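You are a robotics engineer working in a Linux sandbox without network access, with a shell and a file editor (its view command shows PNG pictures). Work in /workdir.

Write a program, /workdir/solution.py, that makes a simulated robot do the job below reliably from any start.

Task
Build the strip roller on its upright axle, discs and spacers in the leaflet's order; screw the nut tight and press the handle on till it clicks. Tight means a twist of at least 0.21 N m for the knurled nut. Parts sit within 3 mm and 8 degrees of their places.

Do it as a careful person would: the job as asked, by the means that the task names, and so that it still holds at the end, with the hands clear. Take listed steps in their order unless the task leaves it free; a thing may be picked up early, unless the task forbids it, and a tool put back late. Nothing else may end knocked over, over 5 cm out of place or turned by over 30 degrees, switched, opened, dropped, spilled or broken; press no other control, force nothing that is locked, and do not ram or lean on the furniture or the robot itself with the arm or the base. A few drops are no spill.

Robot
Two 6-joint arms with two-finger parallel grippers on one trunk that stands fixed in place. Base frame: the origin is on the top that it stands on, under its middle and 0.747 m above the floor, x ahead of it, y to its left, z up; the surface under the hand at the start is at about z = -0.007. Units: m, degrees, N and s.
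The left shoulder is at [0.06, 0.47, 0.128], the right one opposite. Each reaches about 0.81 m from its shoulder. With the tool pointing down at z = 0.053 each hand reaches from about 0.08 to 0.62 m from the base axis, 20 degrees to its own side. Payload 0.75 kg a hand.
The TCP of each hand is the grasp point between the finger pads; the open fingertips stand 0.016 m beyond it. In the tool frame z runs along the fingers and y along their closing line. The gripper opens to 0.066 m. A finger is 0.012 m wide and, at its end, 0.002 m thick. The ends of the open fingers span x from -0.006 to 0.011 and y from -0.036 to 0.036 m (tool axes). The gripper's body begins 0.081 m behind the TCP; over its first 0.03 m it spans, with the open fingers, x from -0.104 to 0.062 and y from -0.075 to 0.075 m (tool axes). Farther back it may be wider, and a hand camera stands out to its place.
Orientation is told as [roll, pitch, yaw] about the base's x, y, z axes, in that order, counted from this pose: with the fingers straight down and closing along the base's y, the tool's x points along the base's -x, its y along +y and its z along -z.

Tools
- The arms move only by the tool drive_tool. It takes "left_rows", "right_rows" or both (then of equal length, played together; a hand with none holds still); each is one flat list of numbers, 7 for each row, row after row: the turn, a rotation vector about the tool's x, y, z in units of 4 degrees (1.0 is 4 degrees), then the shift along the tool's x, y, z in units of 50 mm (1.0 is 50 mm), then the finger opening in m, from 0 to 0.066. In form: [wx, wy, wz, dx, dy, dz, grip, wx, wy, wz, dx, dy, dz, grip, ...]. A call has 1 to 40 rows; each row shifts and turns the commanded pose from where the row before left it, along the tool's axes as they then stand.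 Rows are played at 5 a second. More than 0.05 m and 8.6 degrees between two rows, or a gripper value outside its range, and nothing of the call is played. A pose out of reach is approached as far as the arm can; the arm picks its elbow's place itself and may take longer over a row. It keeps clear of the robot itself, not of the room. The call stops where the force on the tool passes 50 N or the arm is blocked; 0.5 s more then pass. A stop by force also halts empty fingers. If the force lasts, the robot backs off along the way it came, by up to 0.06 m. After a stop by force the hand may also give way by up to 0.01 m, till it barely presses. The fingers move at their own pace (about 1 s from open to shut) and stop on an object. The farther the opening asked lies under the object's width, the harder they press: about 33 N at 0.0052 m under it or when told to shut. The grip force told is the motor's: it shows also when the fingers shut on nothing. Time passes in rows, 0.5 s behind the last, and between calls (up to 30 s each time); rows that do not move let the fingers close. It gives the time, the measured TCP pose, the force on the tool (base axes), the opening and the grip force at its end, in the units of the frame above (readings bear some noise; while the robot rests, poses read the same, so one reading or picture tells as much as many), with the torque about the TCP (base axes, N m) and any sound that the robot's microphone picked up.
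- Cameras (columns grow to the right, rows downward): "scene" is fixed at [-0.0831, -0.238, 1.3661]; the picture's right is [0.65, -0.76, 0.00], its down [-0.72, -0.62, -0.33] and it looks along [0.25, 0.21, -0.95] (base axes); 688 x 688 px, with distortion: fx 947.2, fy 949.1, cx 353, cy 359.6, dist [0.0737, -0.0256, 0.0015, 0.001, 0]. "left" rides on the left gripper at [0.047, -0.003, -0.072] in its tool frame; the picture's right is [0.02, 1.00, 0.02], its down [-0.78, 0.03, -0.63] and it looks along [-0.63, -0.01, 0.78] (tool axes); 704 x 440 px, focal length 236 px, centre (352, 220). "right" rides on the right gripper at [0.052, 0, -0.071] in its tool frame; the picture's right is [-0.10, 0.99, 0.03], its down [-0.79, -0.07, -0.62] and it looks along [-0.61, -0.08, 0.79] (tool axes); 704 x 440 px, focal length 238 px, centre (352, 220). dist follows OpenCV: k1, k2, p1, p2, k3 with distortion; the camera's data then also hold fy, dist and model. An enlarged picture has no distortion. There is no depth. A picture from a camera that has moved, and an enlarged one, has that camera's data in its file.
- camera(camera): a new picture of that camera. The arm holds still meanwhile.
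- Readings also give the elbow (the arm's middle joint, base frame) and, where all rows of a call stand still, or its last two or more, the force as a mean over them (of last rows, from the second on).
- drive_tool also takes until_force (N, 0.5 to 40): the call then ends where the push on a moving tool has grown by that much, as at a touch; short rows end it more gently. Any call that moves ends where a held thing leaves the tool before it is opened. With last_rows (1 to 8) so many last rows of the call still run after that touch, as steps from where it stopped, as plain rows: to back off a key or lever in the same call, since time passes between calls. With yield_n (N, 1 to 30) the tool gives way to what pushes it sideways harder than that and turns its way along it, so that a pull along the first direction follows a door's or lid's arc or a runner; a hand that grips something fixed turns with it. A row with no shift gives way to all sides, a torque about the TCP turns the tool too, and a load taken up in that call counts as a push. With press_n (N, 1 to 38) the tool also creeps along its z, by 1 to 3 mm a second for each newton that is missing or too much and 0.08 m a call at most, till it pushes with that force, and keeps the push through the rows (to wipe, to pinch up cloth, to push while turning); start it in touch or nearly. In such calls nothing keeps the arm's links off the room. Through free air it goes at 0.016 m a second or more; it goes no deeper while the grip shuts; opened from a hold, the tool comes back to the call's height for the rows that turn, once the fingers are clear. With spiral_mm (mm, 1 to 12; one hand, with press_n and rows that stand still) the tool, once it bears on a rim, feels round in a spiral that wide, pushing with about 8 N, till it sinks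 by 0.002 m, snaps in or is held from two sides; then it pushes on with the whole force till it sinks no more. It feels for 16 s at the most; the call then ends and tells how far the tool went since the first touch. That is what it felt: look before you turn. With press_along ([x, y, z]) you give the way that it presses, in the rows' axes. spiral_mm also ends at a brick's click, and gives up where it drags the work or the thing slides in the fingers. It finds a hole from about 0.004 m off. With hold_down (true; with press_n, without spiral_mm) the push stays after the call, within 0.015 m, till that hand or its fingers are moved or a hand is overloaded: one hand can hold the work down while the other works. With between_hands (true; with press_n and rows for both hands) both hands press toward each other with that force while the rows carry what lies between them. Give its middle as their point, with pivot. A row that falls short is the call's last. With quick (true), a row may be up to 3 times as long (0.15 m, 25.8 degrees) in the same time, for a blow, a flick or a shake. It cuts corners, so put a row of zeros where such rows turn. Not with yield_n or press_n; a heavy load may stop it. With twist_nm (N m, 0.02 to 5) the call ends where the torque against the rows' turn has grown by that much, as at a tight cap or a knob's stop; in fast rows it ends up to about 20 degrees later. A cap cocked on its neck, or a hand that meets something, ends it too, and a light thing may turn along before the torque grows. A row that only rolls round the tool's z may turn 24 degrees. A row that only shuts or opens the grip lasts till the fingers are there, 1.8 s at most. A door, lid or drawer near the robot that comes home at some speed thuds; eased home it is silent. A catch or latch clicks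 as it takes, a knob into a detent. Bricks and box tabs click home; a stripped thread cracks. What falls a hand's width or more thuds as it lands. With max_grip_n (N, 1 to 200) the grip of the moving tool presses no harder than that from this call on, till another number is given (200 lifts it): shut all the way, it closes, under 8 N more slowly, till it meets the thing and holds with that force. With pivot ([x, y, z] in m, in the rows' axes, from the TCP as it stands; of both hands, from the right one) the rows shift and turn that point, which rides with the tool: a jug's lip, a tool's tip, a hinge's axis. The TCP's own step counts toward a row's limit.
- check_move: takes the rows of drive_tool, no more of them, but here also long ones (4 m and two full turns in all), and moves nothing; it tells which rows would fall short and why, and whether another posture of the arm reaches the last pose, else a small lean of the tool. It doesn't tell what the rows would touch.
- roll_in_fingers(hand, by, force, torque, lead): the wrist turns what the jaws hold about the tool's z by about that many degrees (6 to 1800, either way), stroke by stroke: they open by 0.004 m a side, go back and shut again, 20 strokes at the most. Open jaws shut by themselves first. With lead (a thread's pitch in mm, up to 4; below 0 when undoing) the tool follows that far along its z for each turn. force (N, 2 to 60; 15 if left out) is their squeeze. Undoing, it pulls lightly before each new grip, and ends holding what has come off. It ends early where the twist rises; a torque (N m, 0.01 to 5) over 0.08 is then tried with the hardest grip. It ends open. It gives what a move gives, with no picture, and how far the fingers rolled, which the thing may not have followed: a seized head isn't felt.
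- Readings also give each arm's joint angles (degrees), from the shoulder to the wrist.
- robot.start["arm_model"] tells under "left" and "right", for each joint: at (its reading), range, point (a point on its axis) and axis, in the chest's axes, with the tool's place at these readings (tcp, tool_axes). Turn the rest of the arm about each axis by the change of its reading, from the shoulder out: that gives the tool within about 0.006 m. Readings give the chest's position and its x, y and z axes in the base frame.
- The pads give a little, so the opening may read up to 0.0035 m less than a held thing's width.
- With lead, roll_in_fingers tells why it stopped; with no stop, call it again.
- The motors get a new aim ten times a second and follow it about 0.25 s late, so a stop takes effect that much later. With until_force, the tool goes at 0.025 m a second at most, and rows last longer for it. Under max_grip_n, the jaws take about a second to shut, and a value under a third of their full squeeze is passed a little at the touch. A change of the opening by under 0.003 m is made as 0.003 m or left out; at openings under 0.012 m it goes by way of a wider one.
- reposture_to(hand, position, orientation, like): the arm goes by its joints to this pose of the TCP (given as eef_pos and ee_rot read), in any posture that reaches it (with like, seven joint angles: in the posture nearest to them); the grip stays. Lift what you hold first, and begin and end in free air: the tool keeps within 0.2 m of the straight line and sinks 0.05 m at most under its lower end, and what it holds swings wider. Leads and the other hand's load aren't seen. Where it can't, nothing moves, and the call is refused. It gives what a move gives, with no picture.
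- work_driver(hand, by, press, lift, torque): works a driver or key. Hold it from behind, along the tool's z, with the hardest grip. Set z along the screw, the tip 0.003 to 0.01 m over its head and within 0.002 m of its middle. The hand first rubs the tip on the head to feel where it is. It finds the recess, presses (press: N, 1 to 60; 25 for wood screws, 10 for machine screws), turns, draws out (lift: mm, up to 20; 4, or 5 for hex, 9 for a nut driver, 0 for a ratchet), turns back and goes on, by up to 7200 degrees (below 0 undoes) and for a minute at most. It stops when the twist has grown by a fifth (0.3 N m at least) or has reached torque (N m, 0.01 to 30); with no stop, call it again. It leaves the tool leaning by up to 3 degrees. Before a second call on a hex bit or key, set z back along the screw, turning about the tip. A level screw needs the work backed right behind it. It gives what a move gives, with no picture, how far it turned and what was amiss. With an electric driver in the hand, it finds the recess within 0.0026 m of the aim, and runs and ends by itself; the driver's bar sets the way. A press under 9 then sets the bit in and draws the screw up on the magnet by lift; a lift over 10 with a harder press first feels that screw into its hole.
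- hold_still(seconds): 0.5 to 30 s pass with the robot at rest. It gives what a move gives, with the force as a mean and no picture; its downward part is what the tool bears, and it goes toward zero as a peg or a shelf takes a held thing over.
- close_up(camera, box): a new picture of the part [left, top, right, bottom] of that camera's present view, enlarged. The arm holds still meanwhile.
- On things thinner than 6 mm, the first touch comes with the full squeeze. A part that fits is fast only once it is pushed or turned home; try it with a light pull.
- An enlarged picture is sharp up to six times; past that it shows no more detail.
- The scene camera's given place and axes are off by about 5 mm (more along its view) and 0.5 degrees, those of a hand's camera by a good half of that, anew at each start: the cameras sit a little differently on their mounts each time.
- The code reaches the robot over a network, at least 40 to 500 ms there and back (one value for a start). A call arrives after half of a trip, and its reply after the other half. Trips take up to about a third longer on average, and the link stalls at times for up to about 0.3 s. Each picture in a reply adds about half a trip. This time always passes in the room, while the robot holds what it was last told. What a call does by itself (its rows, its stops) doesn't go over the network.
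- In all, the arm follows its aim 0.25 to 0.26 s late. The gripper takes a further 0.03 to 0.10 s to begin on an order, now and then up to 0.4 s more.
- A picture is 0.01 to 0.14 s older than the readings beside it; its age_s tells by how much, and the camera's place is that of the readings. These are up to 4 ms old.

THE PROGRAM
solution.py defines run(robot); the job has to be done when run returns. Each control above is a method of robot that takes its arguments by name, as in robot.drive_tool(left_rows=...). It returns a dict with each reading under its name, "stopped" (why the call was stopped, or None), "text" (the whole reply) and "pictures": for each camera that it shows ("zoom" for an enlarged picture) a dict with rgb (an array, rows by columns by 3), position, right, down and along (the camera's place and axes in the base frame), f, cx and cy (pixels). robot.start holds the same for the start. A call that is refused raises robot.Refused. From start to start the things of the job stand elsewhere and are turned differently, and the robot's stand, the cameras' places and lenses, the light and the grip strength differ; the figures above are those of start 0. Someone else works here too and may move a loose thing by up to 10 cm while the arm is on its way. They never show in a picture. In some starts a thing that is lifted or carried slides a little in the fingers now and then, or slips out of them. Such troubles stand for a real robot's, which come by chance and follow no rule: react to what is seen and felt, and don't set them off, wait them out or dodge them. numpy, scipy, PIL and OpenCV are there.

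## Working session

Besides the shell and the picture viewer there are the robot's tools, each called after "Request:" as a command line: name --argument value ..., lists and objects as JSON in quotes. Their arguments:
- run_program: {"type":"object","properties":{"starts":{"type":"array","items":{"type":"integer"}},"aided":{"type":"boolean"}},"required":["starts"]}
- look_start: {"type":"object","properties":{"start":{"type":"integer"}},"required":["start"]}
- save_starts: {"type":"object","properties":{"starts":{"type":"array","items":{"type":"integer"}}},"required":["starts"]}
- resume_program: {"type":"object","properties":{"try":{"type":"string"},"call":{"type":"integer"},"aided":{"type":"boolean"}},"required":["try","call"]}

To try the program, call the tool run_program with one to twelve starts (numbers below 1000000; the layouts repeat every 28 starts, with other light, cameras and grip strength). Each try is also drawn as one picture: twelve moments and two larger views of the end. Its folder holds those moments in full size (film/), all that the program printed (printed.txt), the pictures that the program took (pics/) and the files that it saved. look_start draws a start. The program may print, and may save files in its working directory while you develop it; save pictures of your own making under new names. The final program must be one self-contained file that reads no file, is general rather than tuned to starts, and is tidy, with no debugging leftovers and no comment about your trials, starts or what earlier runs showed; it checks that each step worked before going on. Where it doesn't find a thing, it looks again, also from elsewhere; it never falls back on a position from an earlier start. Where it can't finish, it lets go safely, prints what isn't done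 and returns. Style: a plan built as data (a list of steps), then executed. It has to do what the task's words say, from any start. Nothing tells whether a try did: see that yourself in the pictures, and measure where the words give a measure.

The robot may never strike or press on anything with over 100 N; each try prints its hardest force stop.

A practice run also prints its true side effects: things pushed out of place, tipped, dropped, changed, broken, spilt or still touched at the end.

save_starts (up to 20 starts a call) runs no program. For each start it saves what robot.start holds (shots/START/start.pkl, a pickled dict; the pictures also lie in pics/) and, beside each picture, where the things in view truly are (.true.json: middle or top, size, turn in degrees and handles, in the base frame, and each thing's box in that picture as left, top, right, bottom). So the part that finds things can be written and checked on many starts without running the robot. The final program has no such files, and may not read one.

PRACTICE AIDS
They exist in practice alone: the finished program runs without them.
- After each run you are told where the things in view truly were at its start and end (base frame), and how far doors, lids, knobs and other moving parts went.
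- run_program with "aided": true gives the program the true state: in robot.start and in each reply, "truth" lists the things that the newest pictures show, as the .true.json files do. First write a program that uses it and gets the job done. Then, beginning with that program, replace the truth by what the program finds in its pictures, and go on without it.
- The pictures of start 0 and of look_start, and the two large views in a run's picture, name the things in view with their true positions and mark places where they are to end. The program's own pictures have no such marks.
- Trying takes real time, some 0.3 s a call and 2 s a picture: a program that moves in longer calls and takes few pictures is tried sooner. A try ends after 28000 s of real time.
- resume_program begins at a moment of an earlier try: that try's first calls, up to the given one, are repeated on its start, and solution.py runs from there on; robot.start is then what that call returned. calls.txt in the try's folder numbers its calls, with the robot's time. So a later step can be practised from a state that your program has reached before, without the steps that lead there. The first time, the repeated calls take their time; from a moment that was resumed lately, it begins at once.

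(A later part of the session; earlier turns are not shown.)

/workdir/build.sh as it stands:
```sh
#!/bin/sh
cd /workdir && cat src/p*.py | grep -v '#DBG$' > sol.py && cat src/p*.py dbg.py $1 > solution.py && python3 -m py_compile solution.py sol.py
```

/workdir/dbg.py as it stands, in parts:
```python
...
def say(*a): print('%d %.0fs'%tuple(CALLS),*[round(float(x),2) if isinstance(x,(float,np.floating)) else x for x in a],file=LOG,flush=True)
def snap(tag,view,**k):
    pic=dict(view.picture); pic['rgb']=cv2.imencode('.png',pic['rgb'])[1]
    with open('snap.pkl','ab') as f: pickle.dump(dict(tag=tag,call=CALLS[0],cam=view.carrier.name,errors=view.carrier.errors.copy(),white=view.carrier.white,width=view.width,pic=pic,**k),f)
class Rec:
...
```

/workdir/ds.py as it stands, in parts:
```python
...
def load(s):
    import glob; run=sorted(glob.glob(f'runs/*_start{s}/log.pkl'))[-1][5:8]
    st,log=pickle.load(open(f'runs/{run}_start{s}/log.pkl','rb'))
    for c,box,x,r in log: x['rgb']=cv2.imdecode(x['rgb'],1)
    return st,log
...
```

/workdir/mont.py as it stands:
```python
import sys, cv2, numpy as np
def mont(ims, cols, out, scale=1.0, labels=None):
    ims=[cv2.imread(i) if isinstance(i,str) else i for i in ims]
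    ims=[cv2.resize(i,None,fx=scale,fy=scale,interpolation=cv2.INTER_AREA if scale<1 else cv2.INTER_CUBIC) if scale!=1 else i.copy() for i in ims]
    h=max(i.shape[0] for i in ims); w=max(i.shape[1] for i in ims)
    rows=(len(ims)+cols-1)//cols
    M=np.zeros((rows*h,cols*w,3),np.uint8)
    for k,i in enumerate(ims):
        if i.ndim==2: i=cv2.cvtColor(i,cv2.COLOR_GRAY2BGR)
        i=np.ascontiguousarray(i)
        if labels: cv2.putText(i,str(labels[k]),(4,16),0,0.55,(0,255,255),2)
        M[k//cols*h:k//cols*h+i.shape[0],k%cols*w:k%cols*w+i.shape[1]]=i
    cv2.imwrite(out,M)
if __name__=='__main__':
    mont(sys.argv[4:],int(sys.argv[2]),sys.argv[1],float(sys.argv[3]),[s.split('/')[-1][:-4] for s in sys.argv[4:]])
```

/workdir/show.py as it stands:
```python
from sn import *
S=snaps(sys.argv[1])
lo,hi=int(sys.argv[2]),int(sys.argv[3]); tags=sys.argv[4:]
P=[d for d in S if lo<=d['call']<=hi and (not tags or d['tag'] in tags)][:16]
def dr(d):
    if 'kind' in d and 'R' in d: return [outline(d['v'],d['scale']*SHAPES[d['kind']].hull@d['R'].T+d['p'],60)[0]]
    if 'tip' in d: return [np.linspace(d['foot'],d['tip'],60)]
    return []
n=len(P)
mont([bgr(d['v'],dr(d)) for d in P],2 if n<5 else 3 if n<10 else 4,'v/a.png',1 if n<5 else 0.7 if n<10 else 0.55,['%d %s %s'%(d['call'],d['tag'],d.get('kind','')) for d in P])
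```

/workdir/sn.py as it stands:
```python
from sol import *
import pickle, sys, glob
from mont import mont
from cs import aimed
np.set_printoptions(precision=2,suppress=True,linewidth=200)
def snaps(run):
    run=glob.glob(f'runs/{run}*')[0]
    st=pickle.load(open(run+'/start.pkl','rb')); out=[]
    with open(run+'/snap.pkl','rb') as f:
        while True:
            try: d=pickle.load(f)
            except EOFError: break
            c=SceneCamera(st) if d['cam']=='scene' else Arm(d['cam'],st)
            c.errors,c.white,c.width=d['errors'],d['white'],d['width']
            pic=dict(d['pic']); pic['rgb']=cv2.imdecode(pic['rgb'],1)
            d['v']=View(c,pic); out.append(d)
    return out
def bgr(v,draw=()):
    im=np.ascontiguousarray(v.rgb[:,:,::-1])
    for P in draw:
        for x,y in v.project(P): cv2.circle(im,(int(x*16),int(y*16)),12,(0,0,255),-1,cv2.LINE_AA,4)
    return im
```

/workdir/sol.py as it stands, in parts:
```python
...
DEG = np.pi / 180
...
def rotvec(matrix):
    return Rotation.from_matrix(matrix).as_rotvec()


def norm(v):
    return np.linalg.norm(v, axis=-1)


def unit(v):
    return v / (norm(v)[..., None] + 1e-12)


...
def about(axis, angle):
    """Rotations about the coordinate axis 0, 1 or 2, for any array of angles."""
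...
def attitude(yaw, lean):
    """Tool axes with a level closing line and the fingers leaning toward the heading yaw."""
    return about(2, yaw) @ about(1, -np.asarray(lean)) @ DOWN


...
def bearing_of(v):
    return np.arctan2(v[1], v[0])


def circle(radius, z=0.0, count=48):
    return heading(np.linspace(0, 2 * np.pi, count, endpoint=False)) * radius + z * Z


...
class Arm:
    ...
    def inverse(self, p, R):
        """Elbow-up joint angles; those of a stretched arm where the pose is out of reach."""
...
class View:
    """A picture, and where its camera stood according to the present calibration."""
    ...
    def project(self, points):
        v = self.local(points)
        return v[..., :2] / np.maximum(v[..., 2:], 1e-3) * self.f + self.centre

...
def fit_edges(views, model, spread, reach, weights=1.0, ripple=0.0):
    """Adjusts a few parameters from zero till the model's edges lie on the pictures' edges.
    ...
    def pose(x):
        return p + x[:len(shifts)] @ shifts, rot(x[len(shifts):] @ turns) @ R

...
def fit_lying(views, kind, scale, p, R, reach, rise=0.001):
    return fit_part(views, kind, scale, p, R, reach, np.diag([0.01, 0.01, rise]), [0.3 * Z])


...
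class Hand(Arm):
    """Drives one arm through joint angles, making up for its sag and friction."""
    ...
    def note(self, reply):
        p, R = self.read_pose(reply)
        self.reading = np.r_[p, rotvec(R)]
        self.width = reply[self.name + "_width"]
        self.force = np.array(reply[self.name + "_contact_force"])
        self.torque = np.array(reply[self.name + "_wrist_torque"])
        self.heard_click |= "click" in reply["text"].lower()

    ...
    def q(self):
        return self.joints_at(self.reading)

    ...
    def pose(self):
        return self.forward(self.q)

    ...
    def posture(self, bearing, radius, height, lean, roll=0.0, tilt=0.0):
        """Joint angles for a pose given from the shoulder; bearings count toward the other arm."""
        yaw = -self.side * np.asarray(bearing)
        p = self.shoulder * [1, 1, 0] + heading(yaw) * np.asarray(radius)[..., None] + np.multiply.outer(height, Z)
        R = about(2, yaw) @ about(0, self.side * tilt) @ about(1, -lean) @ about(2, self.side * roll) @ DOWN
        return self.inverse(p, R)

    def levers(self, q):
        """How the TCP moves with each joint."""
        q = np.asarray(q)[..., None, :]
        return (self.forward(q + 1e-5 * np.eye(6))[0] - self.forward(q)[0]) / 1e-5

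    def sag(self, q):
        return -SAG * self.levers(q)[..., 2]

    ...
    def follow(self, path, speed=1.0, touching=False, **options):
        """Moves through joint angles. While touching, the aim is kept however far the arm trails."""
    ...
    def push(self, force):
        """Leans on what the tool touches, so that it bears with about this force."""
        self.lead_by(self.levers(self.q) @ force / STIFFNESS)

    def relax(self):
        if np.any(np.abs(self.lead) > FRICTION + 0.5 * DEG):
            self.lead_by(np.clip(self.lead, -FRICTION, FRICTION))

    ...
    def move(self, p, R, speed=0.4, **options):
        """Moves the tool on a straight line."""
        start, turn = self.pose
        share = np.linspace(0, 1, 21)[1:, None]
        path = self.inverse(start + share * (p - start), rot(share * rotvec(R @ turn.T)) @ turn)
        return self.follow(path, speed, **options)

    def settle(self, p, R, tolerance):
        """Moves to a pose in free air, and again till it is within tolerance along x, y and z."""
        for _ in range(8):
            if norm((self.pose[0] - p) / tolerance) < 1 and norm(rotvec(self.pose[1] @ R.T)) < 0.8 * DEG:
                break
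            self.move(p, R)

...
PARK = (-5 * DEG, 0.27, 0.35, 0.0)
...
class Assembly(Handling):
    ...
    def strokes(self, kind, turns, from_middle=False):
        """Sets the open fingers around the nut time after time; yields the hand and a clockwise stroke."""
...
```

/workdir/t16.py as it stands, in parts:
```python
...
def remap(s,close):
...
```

```bash
cd /workdir; cat runs/016_start35/log.txt | cut -c1-420; head -30 load.log
```

```text
4 1064s   seat [-0.1 -0.   7.6] 0.91 0.0
4 1064s True
4 1064s strokes left [  25.9 -134.1] 35.0
12 1083s   seat [-0.1 -0.1 -0.2] 0.92 0.0
14 1087s   grip 25.1 [  6.4 -15.3   9.7] [20. 16.  8.]
15 1096s stroke 7.37 False 40 [-0.3  2.  -0.4] [-13.   11.6  -1. ] [ -9. -23.  21.] [([0.37, 0.038, 0.215], -27.0, 1)]
18 1103s   seat [-0.  -0.1 -0.4] 0.95 0.0
20 1107s   grip 25.1 [ 1.3 -2.3  0. ] [ 5.  7. 16.]
21 1114s stroke 6.95 False 40 [ 0.9  0.1 -0.4] [-11.2   9.    0.2] [16.  0. 17.] [([0.371, 0.035, 0.215], 175.0, 0)]
24 1122s   seat [-0.  -0.2 -0.3] 0.98 0.0
25 1124s   grip 25.4 [-2.2  6.4 -0.3] [ 0. 18. -6.]
26 1132s stroke 6.69 False 40 [-0.  -0.5  0. ] [-12.9  10.4  -1. ] [ -2. -16.  21.] [([0.37, 0.035, 0.214], 15.0, 0)]
29 1139s   seat [-0.  -0.1 -0.7] 0.93 0.0
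30 1141s   grip 25.1 [-6.  15.  -0.2] [ -9. -10.  -6.]
31 1152s stroke 5.99 False 40 [ 0.3  0.3 -0.8] [-13.5  11.1  -2.1] [ -3. -17.  20.] [([0.37, 0.036, 0.214], -146.0, 0)]
34 1159s   seat [-0.1 -0.  -0.7] 0.94 0.0
35 1161s   grip 25.1 [-2.5  5.2  0.4] [12. -1.  4.]
36 1167s stroke 5.26 False 40 [-0.2 -0.6 -0. ] [-14.1  11.2  -1.8] [  0. -18.  22.] [([0.37, 0.035, 0.213], 54.0, 0)]
39 1175s   seat [ 0.  -0.2 -0.3] 0.95 0.0
40 1177s   grip 25.4 [-1.   4.2  0.2] [16. -4. -1.]
41 1187s stroke 4.95 False 40 [-0.  -0.3  0.5] [-13.   10.6   0.1] [  6. -12.  17.] [([0.37, 0.035, 0.213], -106.0, 0)]
44 1194s   seat [-0.1 -0.2 -0.3] 0.97 0.0
45 1196s   grip 25.1 [-4.1 11.4 -0.6] [  0.   0. -11.]
46 1205s stroke 4.6 False 40 [-0.8  0.   0.3] [-11.7  10.4  -0.5] [  0. -13.  20.] [([0.37, 0.036, 0.212], 93.0, 0)]
49 1213s   seat [-0.  -0.1 -0.9] 0.92 0.0
51 1216s   grip 25.1 [  6.8 -17.9   6.5] [11. 20. 13.]
52 1226s stroke 3.75 False 40 [ 0.4 -0.1 -1.6] [-10.6   9.3  -0.4] [11. -7. 18.] [([0.37, 0.035, 0.212], -66.0, 0)]
55 1233s   seat [-0.1 -0.1 -0.5] 0.97 0.0
63 1244s   grip 25.4 [-2.5  5.   0.5] [-17.  -5.  17.]
64 1253s stroke 3.22 False 40 [ 0.7 -0.3 -2.7] [-16.8  12.6 -10.4] [  4. -10.  22.] [([0.371, 0.035, 0.212], 135.0, 0)]
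67 1260s   seat [-0.1 -0.2 -0.6] 0.99 0.0
72 1266s   grip 24.8 [-7.8 17.2 -4.8] [ -2. -17.  -3.]
73 1274s stroke 2.59 False 40 [ 0.4 -0.7  4.4] [-12.6  10.7   0.3] [ 0. -3. 17.] [([0.37, 0.034, 0.211], -29.0, 0)]
76 1282s   seat [ 0.  -0.2 -0.2] 0.87 0.0
77 1285s   grip 25.4 [-6.5 17.3 -0.8] [ -6. -19. -14.]
78 1293s stroke 2.35 False 40 [-0.6 -0.8  0.2] [-13.4  10.7  -0.1] [  2. -17.  20.] [([0.37, 0.035, 0.21], 172.0, 0)]
81 1301s   seat [-0.1 -0.  -0.5] 0.95 0.0
82 1304s   grip 25.4 [-0.3  2.2  0.7] [12.  5. -1.]
83 1310s stroke 1.87 False 40 [0.3 0.5 0.6] [-13.1  10.6   0.2] [ 8. -7. 19.] [([0.37, 0.035, 0.21], 13.0, 0)]
86 1318s   seat [-0.  -0.2 -0.4] 0.95 0.0
95 1329s   grip 24.8 [-0.1  1.7  0.9] [-24.  -8. -19.]
96 1336s drive_tool stopped in row 22 (left hand): the torque grew by the amount asked; the commanded pose is now the measured one ['stopped in row 22 (left hand): the torque grew by the amount asked; the commanded pose is now the measured one']
96 1336s stroke 1.5 True 32 [-1.2 -0.5 -2. ] [ 9.4 -7.4  5. ] [ 11.  25. -17.] [([0.371, 0.034, 0.209], -114.0, 0)]
99 1343s   seat [ 0.  -0.  -3.7] 0.36 0.0
100 1345s drive_tool stopped in row 3 (left hand): the force on the tool passed its limit at 50 N (the readings are from after the stop); the commanded pose is now the measured one ['stops so far: 1, the hardest at 50 N', 'stopped in row 3 (left hand): the force on the tool passed its limit at 50 N (the readings are from after the stop); the commanded pose is now the measured one']
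100 1345s EXC for hand, path in self.strokes(kind, 25): | File "solution.py", line 1930, in strokes | hand.settle(p[0], R[0], [0.002, 0.002, 0.0012]) | File "solution.py", line 1119, in settle | self.move(p, R) | File "solution.py", line 1112, in move | return self.follow(path, speed, **options) | File "solution.py", line 1076, in follow | if self.play(self.rows_through(aims), **options): | File "solution.py", line 1
100 1345s saved exc
100 1345s strokes left [  29.9 -138.1] 45.0
101 1349s drive_tool None ['stops so far: 1, the hardest at 50 N']
102 1351s drive_tool None ['stops so far: 1, the hardest at 50 N']
103 1352s drive_tool None ['stops so far: 1, the hardest at 50 N']
104 1354s drive_tool None ['stops so far: 1, the hardest at 50 N']
105 1355s drive_tool None ['stops so far: 1, the hardest at 50 N']
106 1356s drive_tool None ['stops so far: 1, the hardest at 50 N']
107 1357s drive_tool None ['stops so far: 1, the hardest at 50 N']
108 1357s   seat [-0.2  0.  -0.4] 0.96 0.0
109 1359s drive_tool None ['stops so far: 1, the hardest at 50 N']
109 1359s grip 25.1 [ 7.1 -9.1  2. ] [ 9.  4. -7.] [([0.37, 0.035, 0.209], -112.0, 0)]
110 1370s drive_tool None ['stops so far: 1, the hardest at 50 N']
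111 1371s drive_tool None ['stops so far: 1, the hardest at 50 N']
111 1371s again False 7 [-6.9  4.9 -0.2] [-16.   4.  43.] [ 0.4  0.5 -0.2 -0.6 -0.1  1.3] [([0.37, 0.035, 0.209], -125.0, 0)]
112 1372s drive_tool None ['stops so far: 1, the hardest at 50 N']
113 1375s drive_tool None ['stops so far: 1, the hardest at 50 N']
114 1375s   seat [-0.1  0.1 -0.3] 0.96 0.0
115 1376s drive_tool None ['stops so far: 1, the hardest at 50 N']
115 1376s grip 24.5 [ 6.  -6.3  1.5] [-4. -8. -6.] [([0.37, 0.035, 0.209], -125.0, 0)]
116 1378s drive_tool None ['stops so far: 1, the hardest at 50 N']
116 1378s force 4 [-0.  -0.  -3.8] [ 4.  -7.7 -0.1] [ -1. -30.  48.] [([0.37, 0.035, 0.209], -128.0, 0)]
117 1379s drive_tool None ['stops so far: 1, the hardest at 50 N']
117 1379s force 8 [-0.3  0.1 -7.4] [ 2.8 -5.1  0.2] [ -5. -26.  51.] [([0.369, 0.035, 0.209], -132.0, 0)]
118 1380s drive_tool None ['stops so far: 1, the hardest at 50 N']
118 1380s force 12 [ -0.4   0.4 -11.5] [-0.2 -1.7 -0.3] [-6. -9. 53.] [([0.369, 0.036, 0.209], -132.0, 1)]
119 1381s drive_tool None ['stops so far: 1, the hardest at 50 N']
119 1381s force 16 [ -0.4   0.1 -15.5] [-4.   4.2  0. ] [-2. -9. 46.] [([0.368, 0.037, 0.209], -132.0, 1)]
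120 1382s drive_tool None ['stops so far: 1, the hardest at 50 N']
120 1382s force 20 [ -0.3   0.2 -19.6] [-5.4  4.5  0.1] [  6. -17.  41.] [([0.368, 0.036, 0.209], -132.0, 1)]
121 1383s drive_tool None ['stops so far: 1, the hardest at 50 N']
121 1383s force 24 [ -0.1   0.1 -23.3] [-6.8  5.1 -0.2] [ 10. -17.  40.] [([0.369, 0.036, 0.209], -132.0, 0)]
122 1384s drive_tool None ['stops so far: 1, the hardest at 50 N']
122 1384s force 28 [  0.3  -0.1 -27.8] [-6.7  6.7 -1.6] [  2. -31.  14.] [([0.367, 0.034, 0.209], -129.0, 1)]
123 1385s drive_tool None ['stops so far: 1, the hardest at 50 N']
123 1385s force 32 [  0.    0.3 -31.3] [-6.1  5.7  0. ] [ 9. -5. 40.] [([0.369, 0.035, 0.209], -132.0, 0)]
124 1386s drive_tool None ['stops so far: 1, the hardest at 50 N']
124 1386s force 36 [ -0.    0.3 -35.3] [-6.4  6.2  0.8] [ 4. -8. 53.] [([0.369, 0.035, 0.209], -133.0, 0)]
125 1388s drive_tool None ['stops so far: 1, the hardest at 50 N']
125 1388s force 40 [ -0.1   0.5 -39. ] [-7.3  5.8  0.1] [10. -4. 60.] [([0.37, 0.035, 0.209], -133.0, 0)]
126 1389s drive_tool None ['stops so far: 1, the hardest at 50 N']
126 1389s force 44 [ -0.2   0.1 -42.9] [-6.1 10.1  2.4] [10.  3.  9.] [([0.371, 0.029, 0.209], -129.0, 2)]
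127 1390s drive_tool stopped in row 1 (left hand): the held thing left the tool; the commanded pose is now the measured one ['stops so far: 1, the hardest at 50 N', 'stopped in row 1 (left hand): the held thing left the tool; the commanded pose is now the measured one']
127 1390s EXC Traceback (most recent call last): | File "solution.py", line 2140, in run | hand.play(hand.rows_through(np.linspace(aims[k],aims[k+1],3))) | File "solution.py", line 1056, in play | raise Trouble(f"the {self.name} hand was stopped: {reply['stopped']}") | <run_path>.Trouble: the left hand was stopped: stopped in row 1 (left hand): the held thing left the tool; the commanded pose is now the measured one
127 1390s saved exc
128 1392s drive_tool None ['stops so far: 1, the hardest at 50 N']
129 1394s drive_tool None ['stops so far: 1, the hardest at 50 N']
130 1399s drive_tool None ['stops so far: 1, the hardest at 50 N']
131 1404s drive_tool None ['stops so far: 1, the hardest at 50 N']
132 1404s   place [-0.3  1.   0.1] 0.89
132 1404s bore -1 0.04
132 1404s pick handle [ 346.  -224.1    6.7] right 61.28 20.0 17.74
133 1408s drive_tool None ['stops so far: 1, the hardest at 50 N']
134 1408s   place [ 0.6  0.2 -0.2] 0.54
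134 1408s EXC Traceback (most recent call last): | File "solution.py", line 2147, in run | w.slide_on('handle'); save(w,'on'); say(time.time()-t) | File "solution.py", line 1884, in slide_on | hand = self.fetch(kind) | File "solution.py", line 1765, in fetch | self.pick(grasp) | File "solution.py", line 1622, in pick | self.check_place(hand, part) | File "solution.py", line 1605, in check_place | raise Trouble(f"the 
134 1408s saved exc
135 1413s drive_tool None ['stops so far: 1, the hardest at 50 N']
137 1413s   seat [-0.1  0.2  8.7] 0.46 30.45
137 1413s None
138 1419s drive_tool None ['stops so far: 1, the hardest at 50 N']
138 1419s 2299.23
12:03:12
0.05 0.02 0.00 3/124 4066
%CPU   PID COMMAND
 0.2     1 /process_api --firecracker-init --addr 0.0.0.0:2024 --max-ws-buffer-size 32768 --block-local-connections --log-vsock-port 5002 --control-vs
 0.1  3683 [kdamond.0]
12:05:12
0.00 0.01 0.00 2/123 4168
%CPU   PID COMMAND
 0.2     1 /process_api --firecracker-init --addr 0.0.0.0:2024 --max-ws-buffer-size 32768 --block-local-connections --log-vsock-port 5002 --control-vs
12:07:12
0.00 0.00 0.00 2/123 4174
%CPU   PID COMMAND
 0.2     1 /process_api --firecracker-init --addr 0.0.0.0:2024 --max-ws-buffer-size 32768 --block-local-connections --log-vsock-port 5002 --control-vs
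12:09:12
0.00 0.00 0.00 2/122 4180
%CPU   PID COMMAND
 0.2     1 /process_api --firecracker-init --addr 0.0.0.0:2024 --max-ws-buffer-size 32768 --block-local-connections --log-vsock-port 5002 --control-vs
12:11:12
0.07 0.02 0.00 2/122 4186
%CPU   PID COMMAND
 0.2     1 /process_api --firecracker-init --addr 0.0.0.0:2024 --max-ws-buffer-size 32768 --block-local-connections --log-vsock-port 5002 --control-vs
```

```bash
cd /workdir && export OMP_NUM_THREADS=1 OPENBLAS_NUM_THREADS=1 && pkill -f loadavg
python3 show.py 016 80 140
```

```text
(no output)
```

View /workdir/v/a.png

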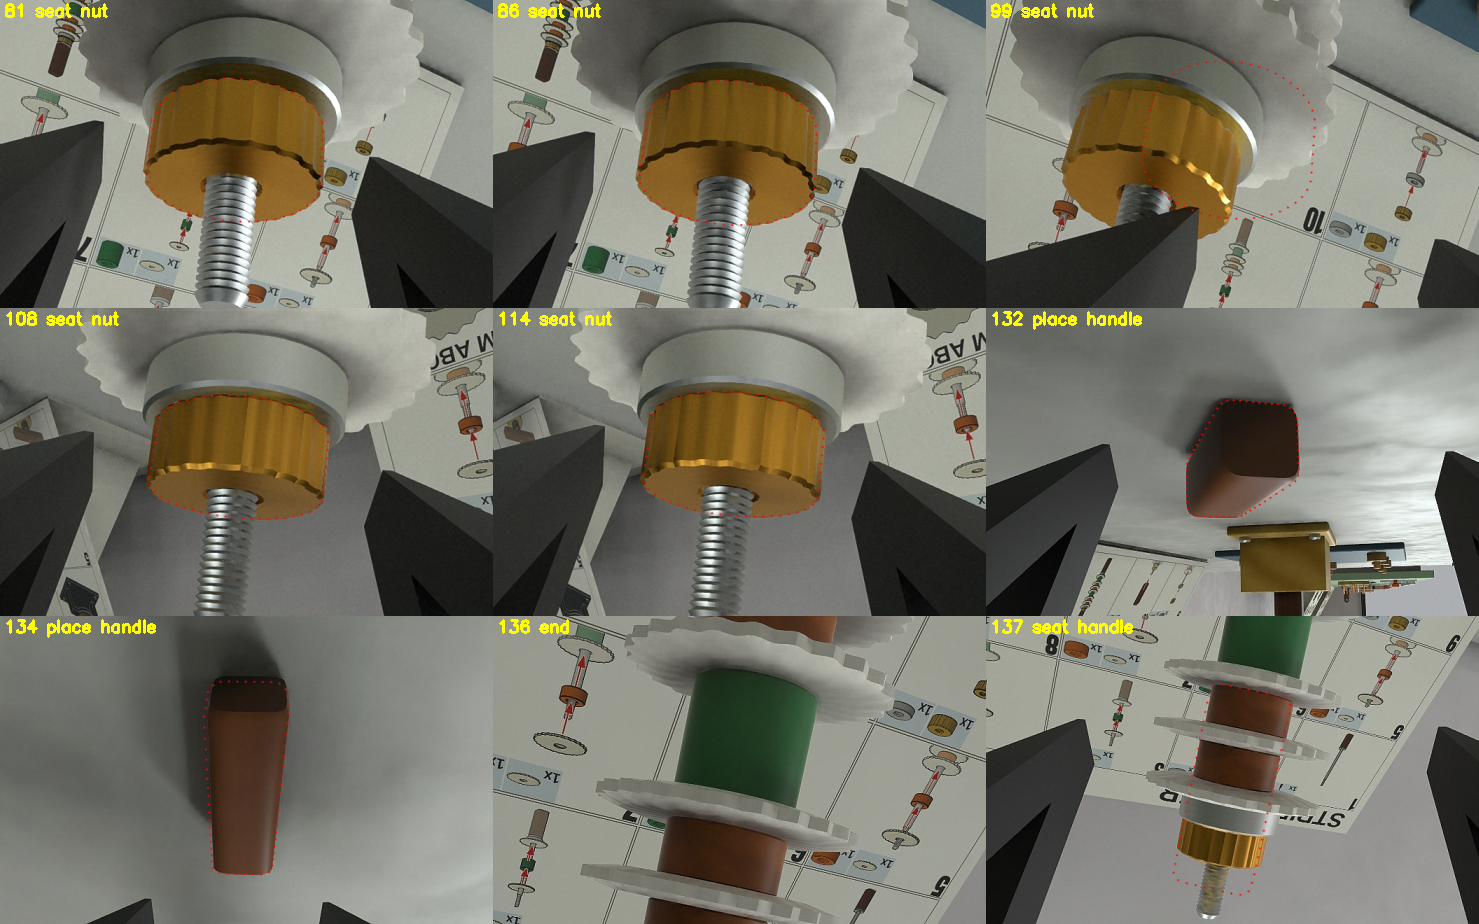

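```bash
cd /workdir && export OMP_NUM_THREADS=1 OPENBLAS_NUM_THREADS=1 && cat > t23.py <<'E'
from t16 import *
sets=[]
for s in (33,35,52):
    M,C,_=remap(s,1); D=[]
    with open(f'runs/011_start{s}/snap.pkl','rb') as f:
        while True:
            try: d=pickle.load(f)
            except EOFError: break
            if d.get('kind')=='handle':
                c=C[d['cam']]; c.white=d['white']; d['v']=View(c,dict(d['pic'],rgb=cv2.imdecode(d['pic']['rgb'],1))); D.append(d)
    sets.append(([d['v'] for d in D],M.scale,M.table,D[0]['p'],D[0]['R']))
S=[d for d in snaps('016') if d['tag']=='place']
sets.append(([d['v'] for d in S],S[0]['scale'],-0.005,S[0]['p'],S[0]['R']))
pickle.dump(sets,open('cache/handles.pkl','wb'))
E
python3 t23.py; cat > t24.py <<'E'
from sn import *
sets=pickle.load(open('cache/handles.pkl','rb')); ims=[]
def hull(rad,L,ch,cr):
    rings=[]
    for inset,z in((ch,L/2),(0,L/2-ch)):
        ring=circle(cr-inset)@about(2,0.01); ring+=np.sign(ring)*(rad-cr); rings+=[ring+z*Z,ring-z*Z]
    return np.vstack(rings)
for V,s,table,p,R in sets:
    p,R,_=fit_lying(V,'handle',s,p,R,0.006,0.003)
    def pts(x): return s*hull(0.0125+x[4],0.062+x[5],0.0015+x[6],0.005+x[7])@(about(2,x[3])@R).T+p+x[:3]
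    def model(v,x):
        P=pts(x); px=v.project(P); o=cv2.convexHull(px.astype(np.float32),returnPoints=False)[:,0]; o=np.r_[o,o[0]]
        st=np.diff(px[o],axis=0); al=np.r_[0,np.cumsum(norm(st)+1e-9)]; at=(np.arange(200)+.5)/200*al[-1]; k=np.searchsorted(al,at)-1; sh=((at-al[k])/(al[k+1]-al[k]))[:,None]
        return (lambda y:pts(y)[o[k]]*(1-sh)+pts(y)[o[k+1]]*sh),unit(st[k][:,::-1]*[1,-1])
    x,sup=fit_edges(V,model,[0.003]*3+[0.05,0.001,0.003,0.001,0.002],0.003,np.array([0.15,1,1],np.float32))
    print(round(s,3),(x[4:]+[0.0125,0.062,0.0015,0.005])*1e3,'axis h',round((p[2]+x[2]-table)/s*1e3,1),round(sup,2))
    ims+=[bgr(v,[model(v,x)[0](x)[::2]]) for v in V]
mont(ims,4,'v/a.png',0.55,['']*len(ims))
E
python3 t24.py
cat > x8.py <<'E'

def run(robot):
    robot=Rec(robot); h=Hand(robot,'right'); h.opening=0.
    b=bearing_of(np.array([0.43,-0.07,0])-h.shoulder); R=attitude(b,35*DEG); p=np.array([0.43,-0.07,0.04])
    h.follow(np.linspace(h.q,h.posture(-h.side*h.q[0],*PARK[1:]),30)); h.follow(np.linspace(h.q,h.inverse(p+0.3*Z,R),30)); h.move(p,R,0.7); h.settle(p,R,[0.001]*3)
    def log(t): say(t,(h.pose[0]-p)*1e3,rotvec(h.pose[1]@R.T)/DEG,'F',h.force@about(2,b),h.torque*100,'lead',h.lead/DEG*10,'tau',-h.levers(h.q)@h.force)
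    log('free')
    h.move(p-0.08*Z,R,0.15,touching=True,until_force=12); log('stop')
    h.note(robot.hold_still(seconds=1)); log('held')
    say('sag',h.sag(h.q)/DEG*10, h.levers(h.q).T@h.sag(h.q)*1e3)
    h.lead=h.sag(h.q); h.move(p,R,touching=True); log('back')
    h.settle(p,R,[0.001]*3); h.move(p-0.04*Z,R,0.1,touching=True); log('touch')
    for f in (5,10,15,20,25,30,35):
        if norm(h.force)>40: break
        h.push(-f*Z); log(f)
    h.relax(); log('relax'); h.move(p,R); log('up')
E
./build.sh x8.py
```

```text
0.983 [11.61 62.7   0.25  2.44] axis h 11.7 0.79
0.928 [11.86 62.65  2.17  4.57] axis h 12.2 0.78
1.04 [11.93 62.77  1.7   5.29] axis h 12.4 0.73
0.917 [12.02 66.6   3.14  4.93] axis h 12.3 0.8
```

Request:
run_program --starts '[35]' --aided true

```text
start 35: the program ran to its end; ended at 43 s after 27 calls; force stops 0; side effects: none; picture: runs/017_start35/film.png
truly, at the start (base frame, m): end collar middle [0.15, 0.129, -0.002], turned 24.0 degrees; fluted disc middle [0.3, 0.178, 0.014], turned -94.0 degrees; wide spacer middle [0.396, -0.256, 0.006], turned -82.0 degrees; fluted disc middle [0.297, 0.248, 0.014], turned 115.0 degrees; narrow spacer middle [0.346, 0.12, 0.0], turned -121.0 degrees; fluted disc middle [0.294, 0.32, 0.014], turned 80.0 degrees; narrow spacer middle [0.295, -0.016, 0.0], turned -162.0 degrees; fluted disc middle [0.371, 0.181, 0.014], turned -79.0 degrees; wide spacer middle [0.323, -0.115, 0.006], turned -171.0 degrees; fluted disc middle [0.37, 0.252, 0.014], turned -80.0 degrees; narrow spacer middle [0.177, -0.135, 0.0], turned -30.0 degrees; fluted disc middle [0.367, 0.32, 0.014], turned -71.0 degrees; narrow spacer middle [0.241, -0.251, 0.0], turned -13.0 degrees; fluted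 disc middle [0.446, 0.184, 0.014], turned 96.0 degrees; end collar middle [0.298, 0.057, -0.002], turned 5.0 degrees; knurled nut middle [0.502, -0.168, 0.0], turned -162.0 degrees
truly, at the end (base frame, m): end collar middle [0.15, 0.129, -0.002], turned 24.0 degrees; fluted disc middle [0.3, 0.178, 0.014], turned -94.0 degrees; wide spacer middle [0.396, -0.256, 0.006], turned -82.0 degrees; fluted disc middle [0.297, 0.248, 0.014], turned 115.0 degrees; narrow spacer middle [0.346, 0.12, 0.0], turned -121.0 degrees; fluted disc middle [0.294, 0.32, 0.014], turned 80.0 degrees; narrow spacer middle [0.295, -0.016, 0.0], turned -162.0 degrees; fluted disc middle [0.371, 0.181, 0.014], turned -79.0 degrees; wide spacer middle [0.323, -0.115, 0.006], turned -171.0 degrees; fluted disc middle [0.37, 0.252, 0.014], turned -80.0 degrees; narrow spacer middle [0.177, -0.135, 0.0], turned -30.0 degrees; fluted disc middle [0.367, 0.32, 0.014], turned -71.0 degrees; narrow spacer middle [0.241, -0.251, 0.0], turned -13.0 degrees; fluted disc middle [0.446, 0.184, 0.014], turned 96.0 degrees; end collar middle [0.298, 0.057, -0.002], turned 5.0 degrees; knurled nut middle [0.502, -0.168, 0.0], turned -162.0 degrees
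```

```bash
cd /workdir && cat runs/017_start35/log.txt | cut -c1-300; tail -3 runs/017_start35/printed.txt
```

```text
11 18s free [ 0.  -0.6  0.1] [-0.1  0.1 -0.2] F [-10.   -1.3   1.7] [ 4. -7.  2.] lead [ 3.   5.4 -4.2 -1.8  1.2  2.8] tau [ 0.7  0.1 -2.7  0.1 -1.4  0. ]
12 21s drive_tool stopped in row 10 (right hand): the force on the tool changed by as much as was asked; the commanded pose now lies on the row's line, as far along as the tool got ["stopped in row 10 (right hand): the force on the tool changed by as much as was asked; the commanded pose now lies on
12 21s stop [  0.7   1.  -31. ] [ 0.1 -0.3 -0. ] F [-0.1  0.6 -0.9] [ 5. -6.  2.] lead [-4.  -1.2 -1.  -0.  -0.   0. ] tau [-0.3 -0.5 -0.4 -0.  -0.1  0. ]
13 23s held [  0.7   1.  -31. ] [ 0.2 -0.4 -0. ] F [-0.3  0.2 -1.4] [ 7. -5.  2.] lead [-4.  -1.2 -1.  -0.  -0.   0. ] tau [-0.1 -0.8 -0.6 -0.  -0.2  0. ]
13 23s sag [-0.   8.2  7.3  0.   2.4 -0. ] [ -4.7  -5.1 -12.7]
14 24s back [3.  3.8 7.8] [ 0.8 -0.9  0.2] F [-0.1  0.6 -4.3] [  6. -11.   7.] lead [-3.2 -1.9  2.4  0.5  3.4  0.4] tau [-0.3 -2.4 -1.6 -0.  -0.5  0. ]
18 32s touch [ -0.5   0.7 -30.9] [ 0.3 -0.1  0.1] F [-9.8  1.4 17. ] [-27.  27.  -8.] lead [-2.1 16.6  4.6 -6.  -9.6  7. ] tau [-0.8  8.1  2.5 -0.1  0.4  0. ]
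19 33s 5 [ -0.5   0.6 -30.9] [ 0.3 -0.1  0.1] F [ 1.8 -0.4  3.7] [ 19. -16.   5.] lead [ 0.1  6.6  4.8 -0.3  9.5  0.3] tau [0.2 2.2 1.9 0.  0.7 0. ]
20 34s 10 [ -1.    0.1 -30.9] [-0.   0.1  0. ] F [9.7 0.7 6.4] [ 24. -26.  -4.] lead [-0.3 13.3 11.3  2.7 13.2 -3.8] tau [-0.4  4.6  5.7 -0.   2.3  0. ]
21 35s 15 [ -1.1  -0.2 -30.8] [ 0.   0.4 -0.1] F [10.6  1.2  9. ] [ 44. -46.  -1.] lead [ 0.8 19.7 15.8 -6.2 25.   4.1] tau [-0.7  6.2  6.9 -0.1  2.8  0. ]
22 36s 20 [ -1.2  -0.6 -30.6] [-0.3  1.   0.2] F [12.6  0.5 11.9] [ 51. -58.  -1.] lead [  1.9  25.6  24.  -15.8  27.4  16.9] tau [-0.3  8.   8.6 -0.1  3.4  0. ]
23 37s 25 [ -2.   -1.3 -30.6] [-0.7  1.5  0.3] F [14.9  0.5 15.2] [ 73. -72.  -9.] lead [ 0.6 32.8 27.  -7.2 37.1  5.9] tau [-0.3 10.  10.5 -0.1  4.2  0. ]
24 38s 30 [ -2.4  -1.8 -30.5] [-1.2  1.9  0.4] F [16.  -1.  18.1] [ 85. -78.  -9.] lead [-0.2 38.4 33.9 -0.2 43.2 -2.5] tau [ 0.5 11.7 11.9 -0.   4.7  0. ]
25 39s 35 [ -3.1  -3.1 -30.3] [-2.1  2.6  0.6] F [17.5  1.1 22.2] [ 97. -93.  -4.] lead [ 0.7 45.1 40.2 -4.5 45.2  3.6] tau [-0.6 14.1 13.8 -0.2  5.3  0. ]
26 41s relax [ -3.6  -2.6 -30.6] [-1.9  2.8  0.8] F [ 4.8 -1.2  5. ] [-6.  7.  0.] lead [  1.2   5.    4.2 -10.9   1.4  11.7] tau [0.7 3.3 3.4 0.1 1.4 0. ]
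27 43s up [-0.8 -0.8 -3.2] [-0.3  0.5  0.1] F [ 9.5 -0.6 -3.5] [ 9. -7.  5.] lead [ 3.  -5.4  4.2 -1.8 -1.2  2.8] tau [ 0.3 -1.   1.9  0.   1.2  0. ]
```

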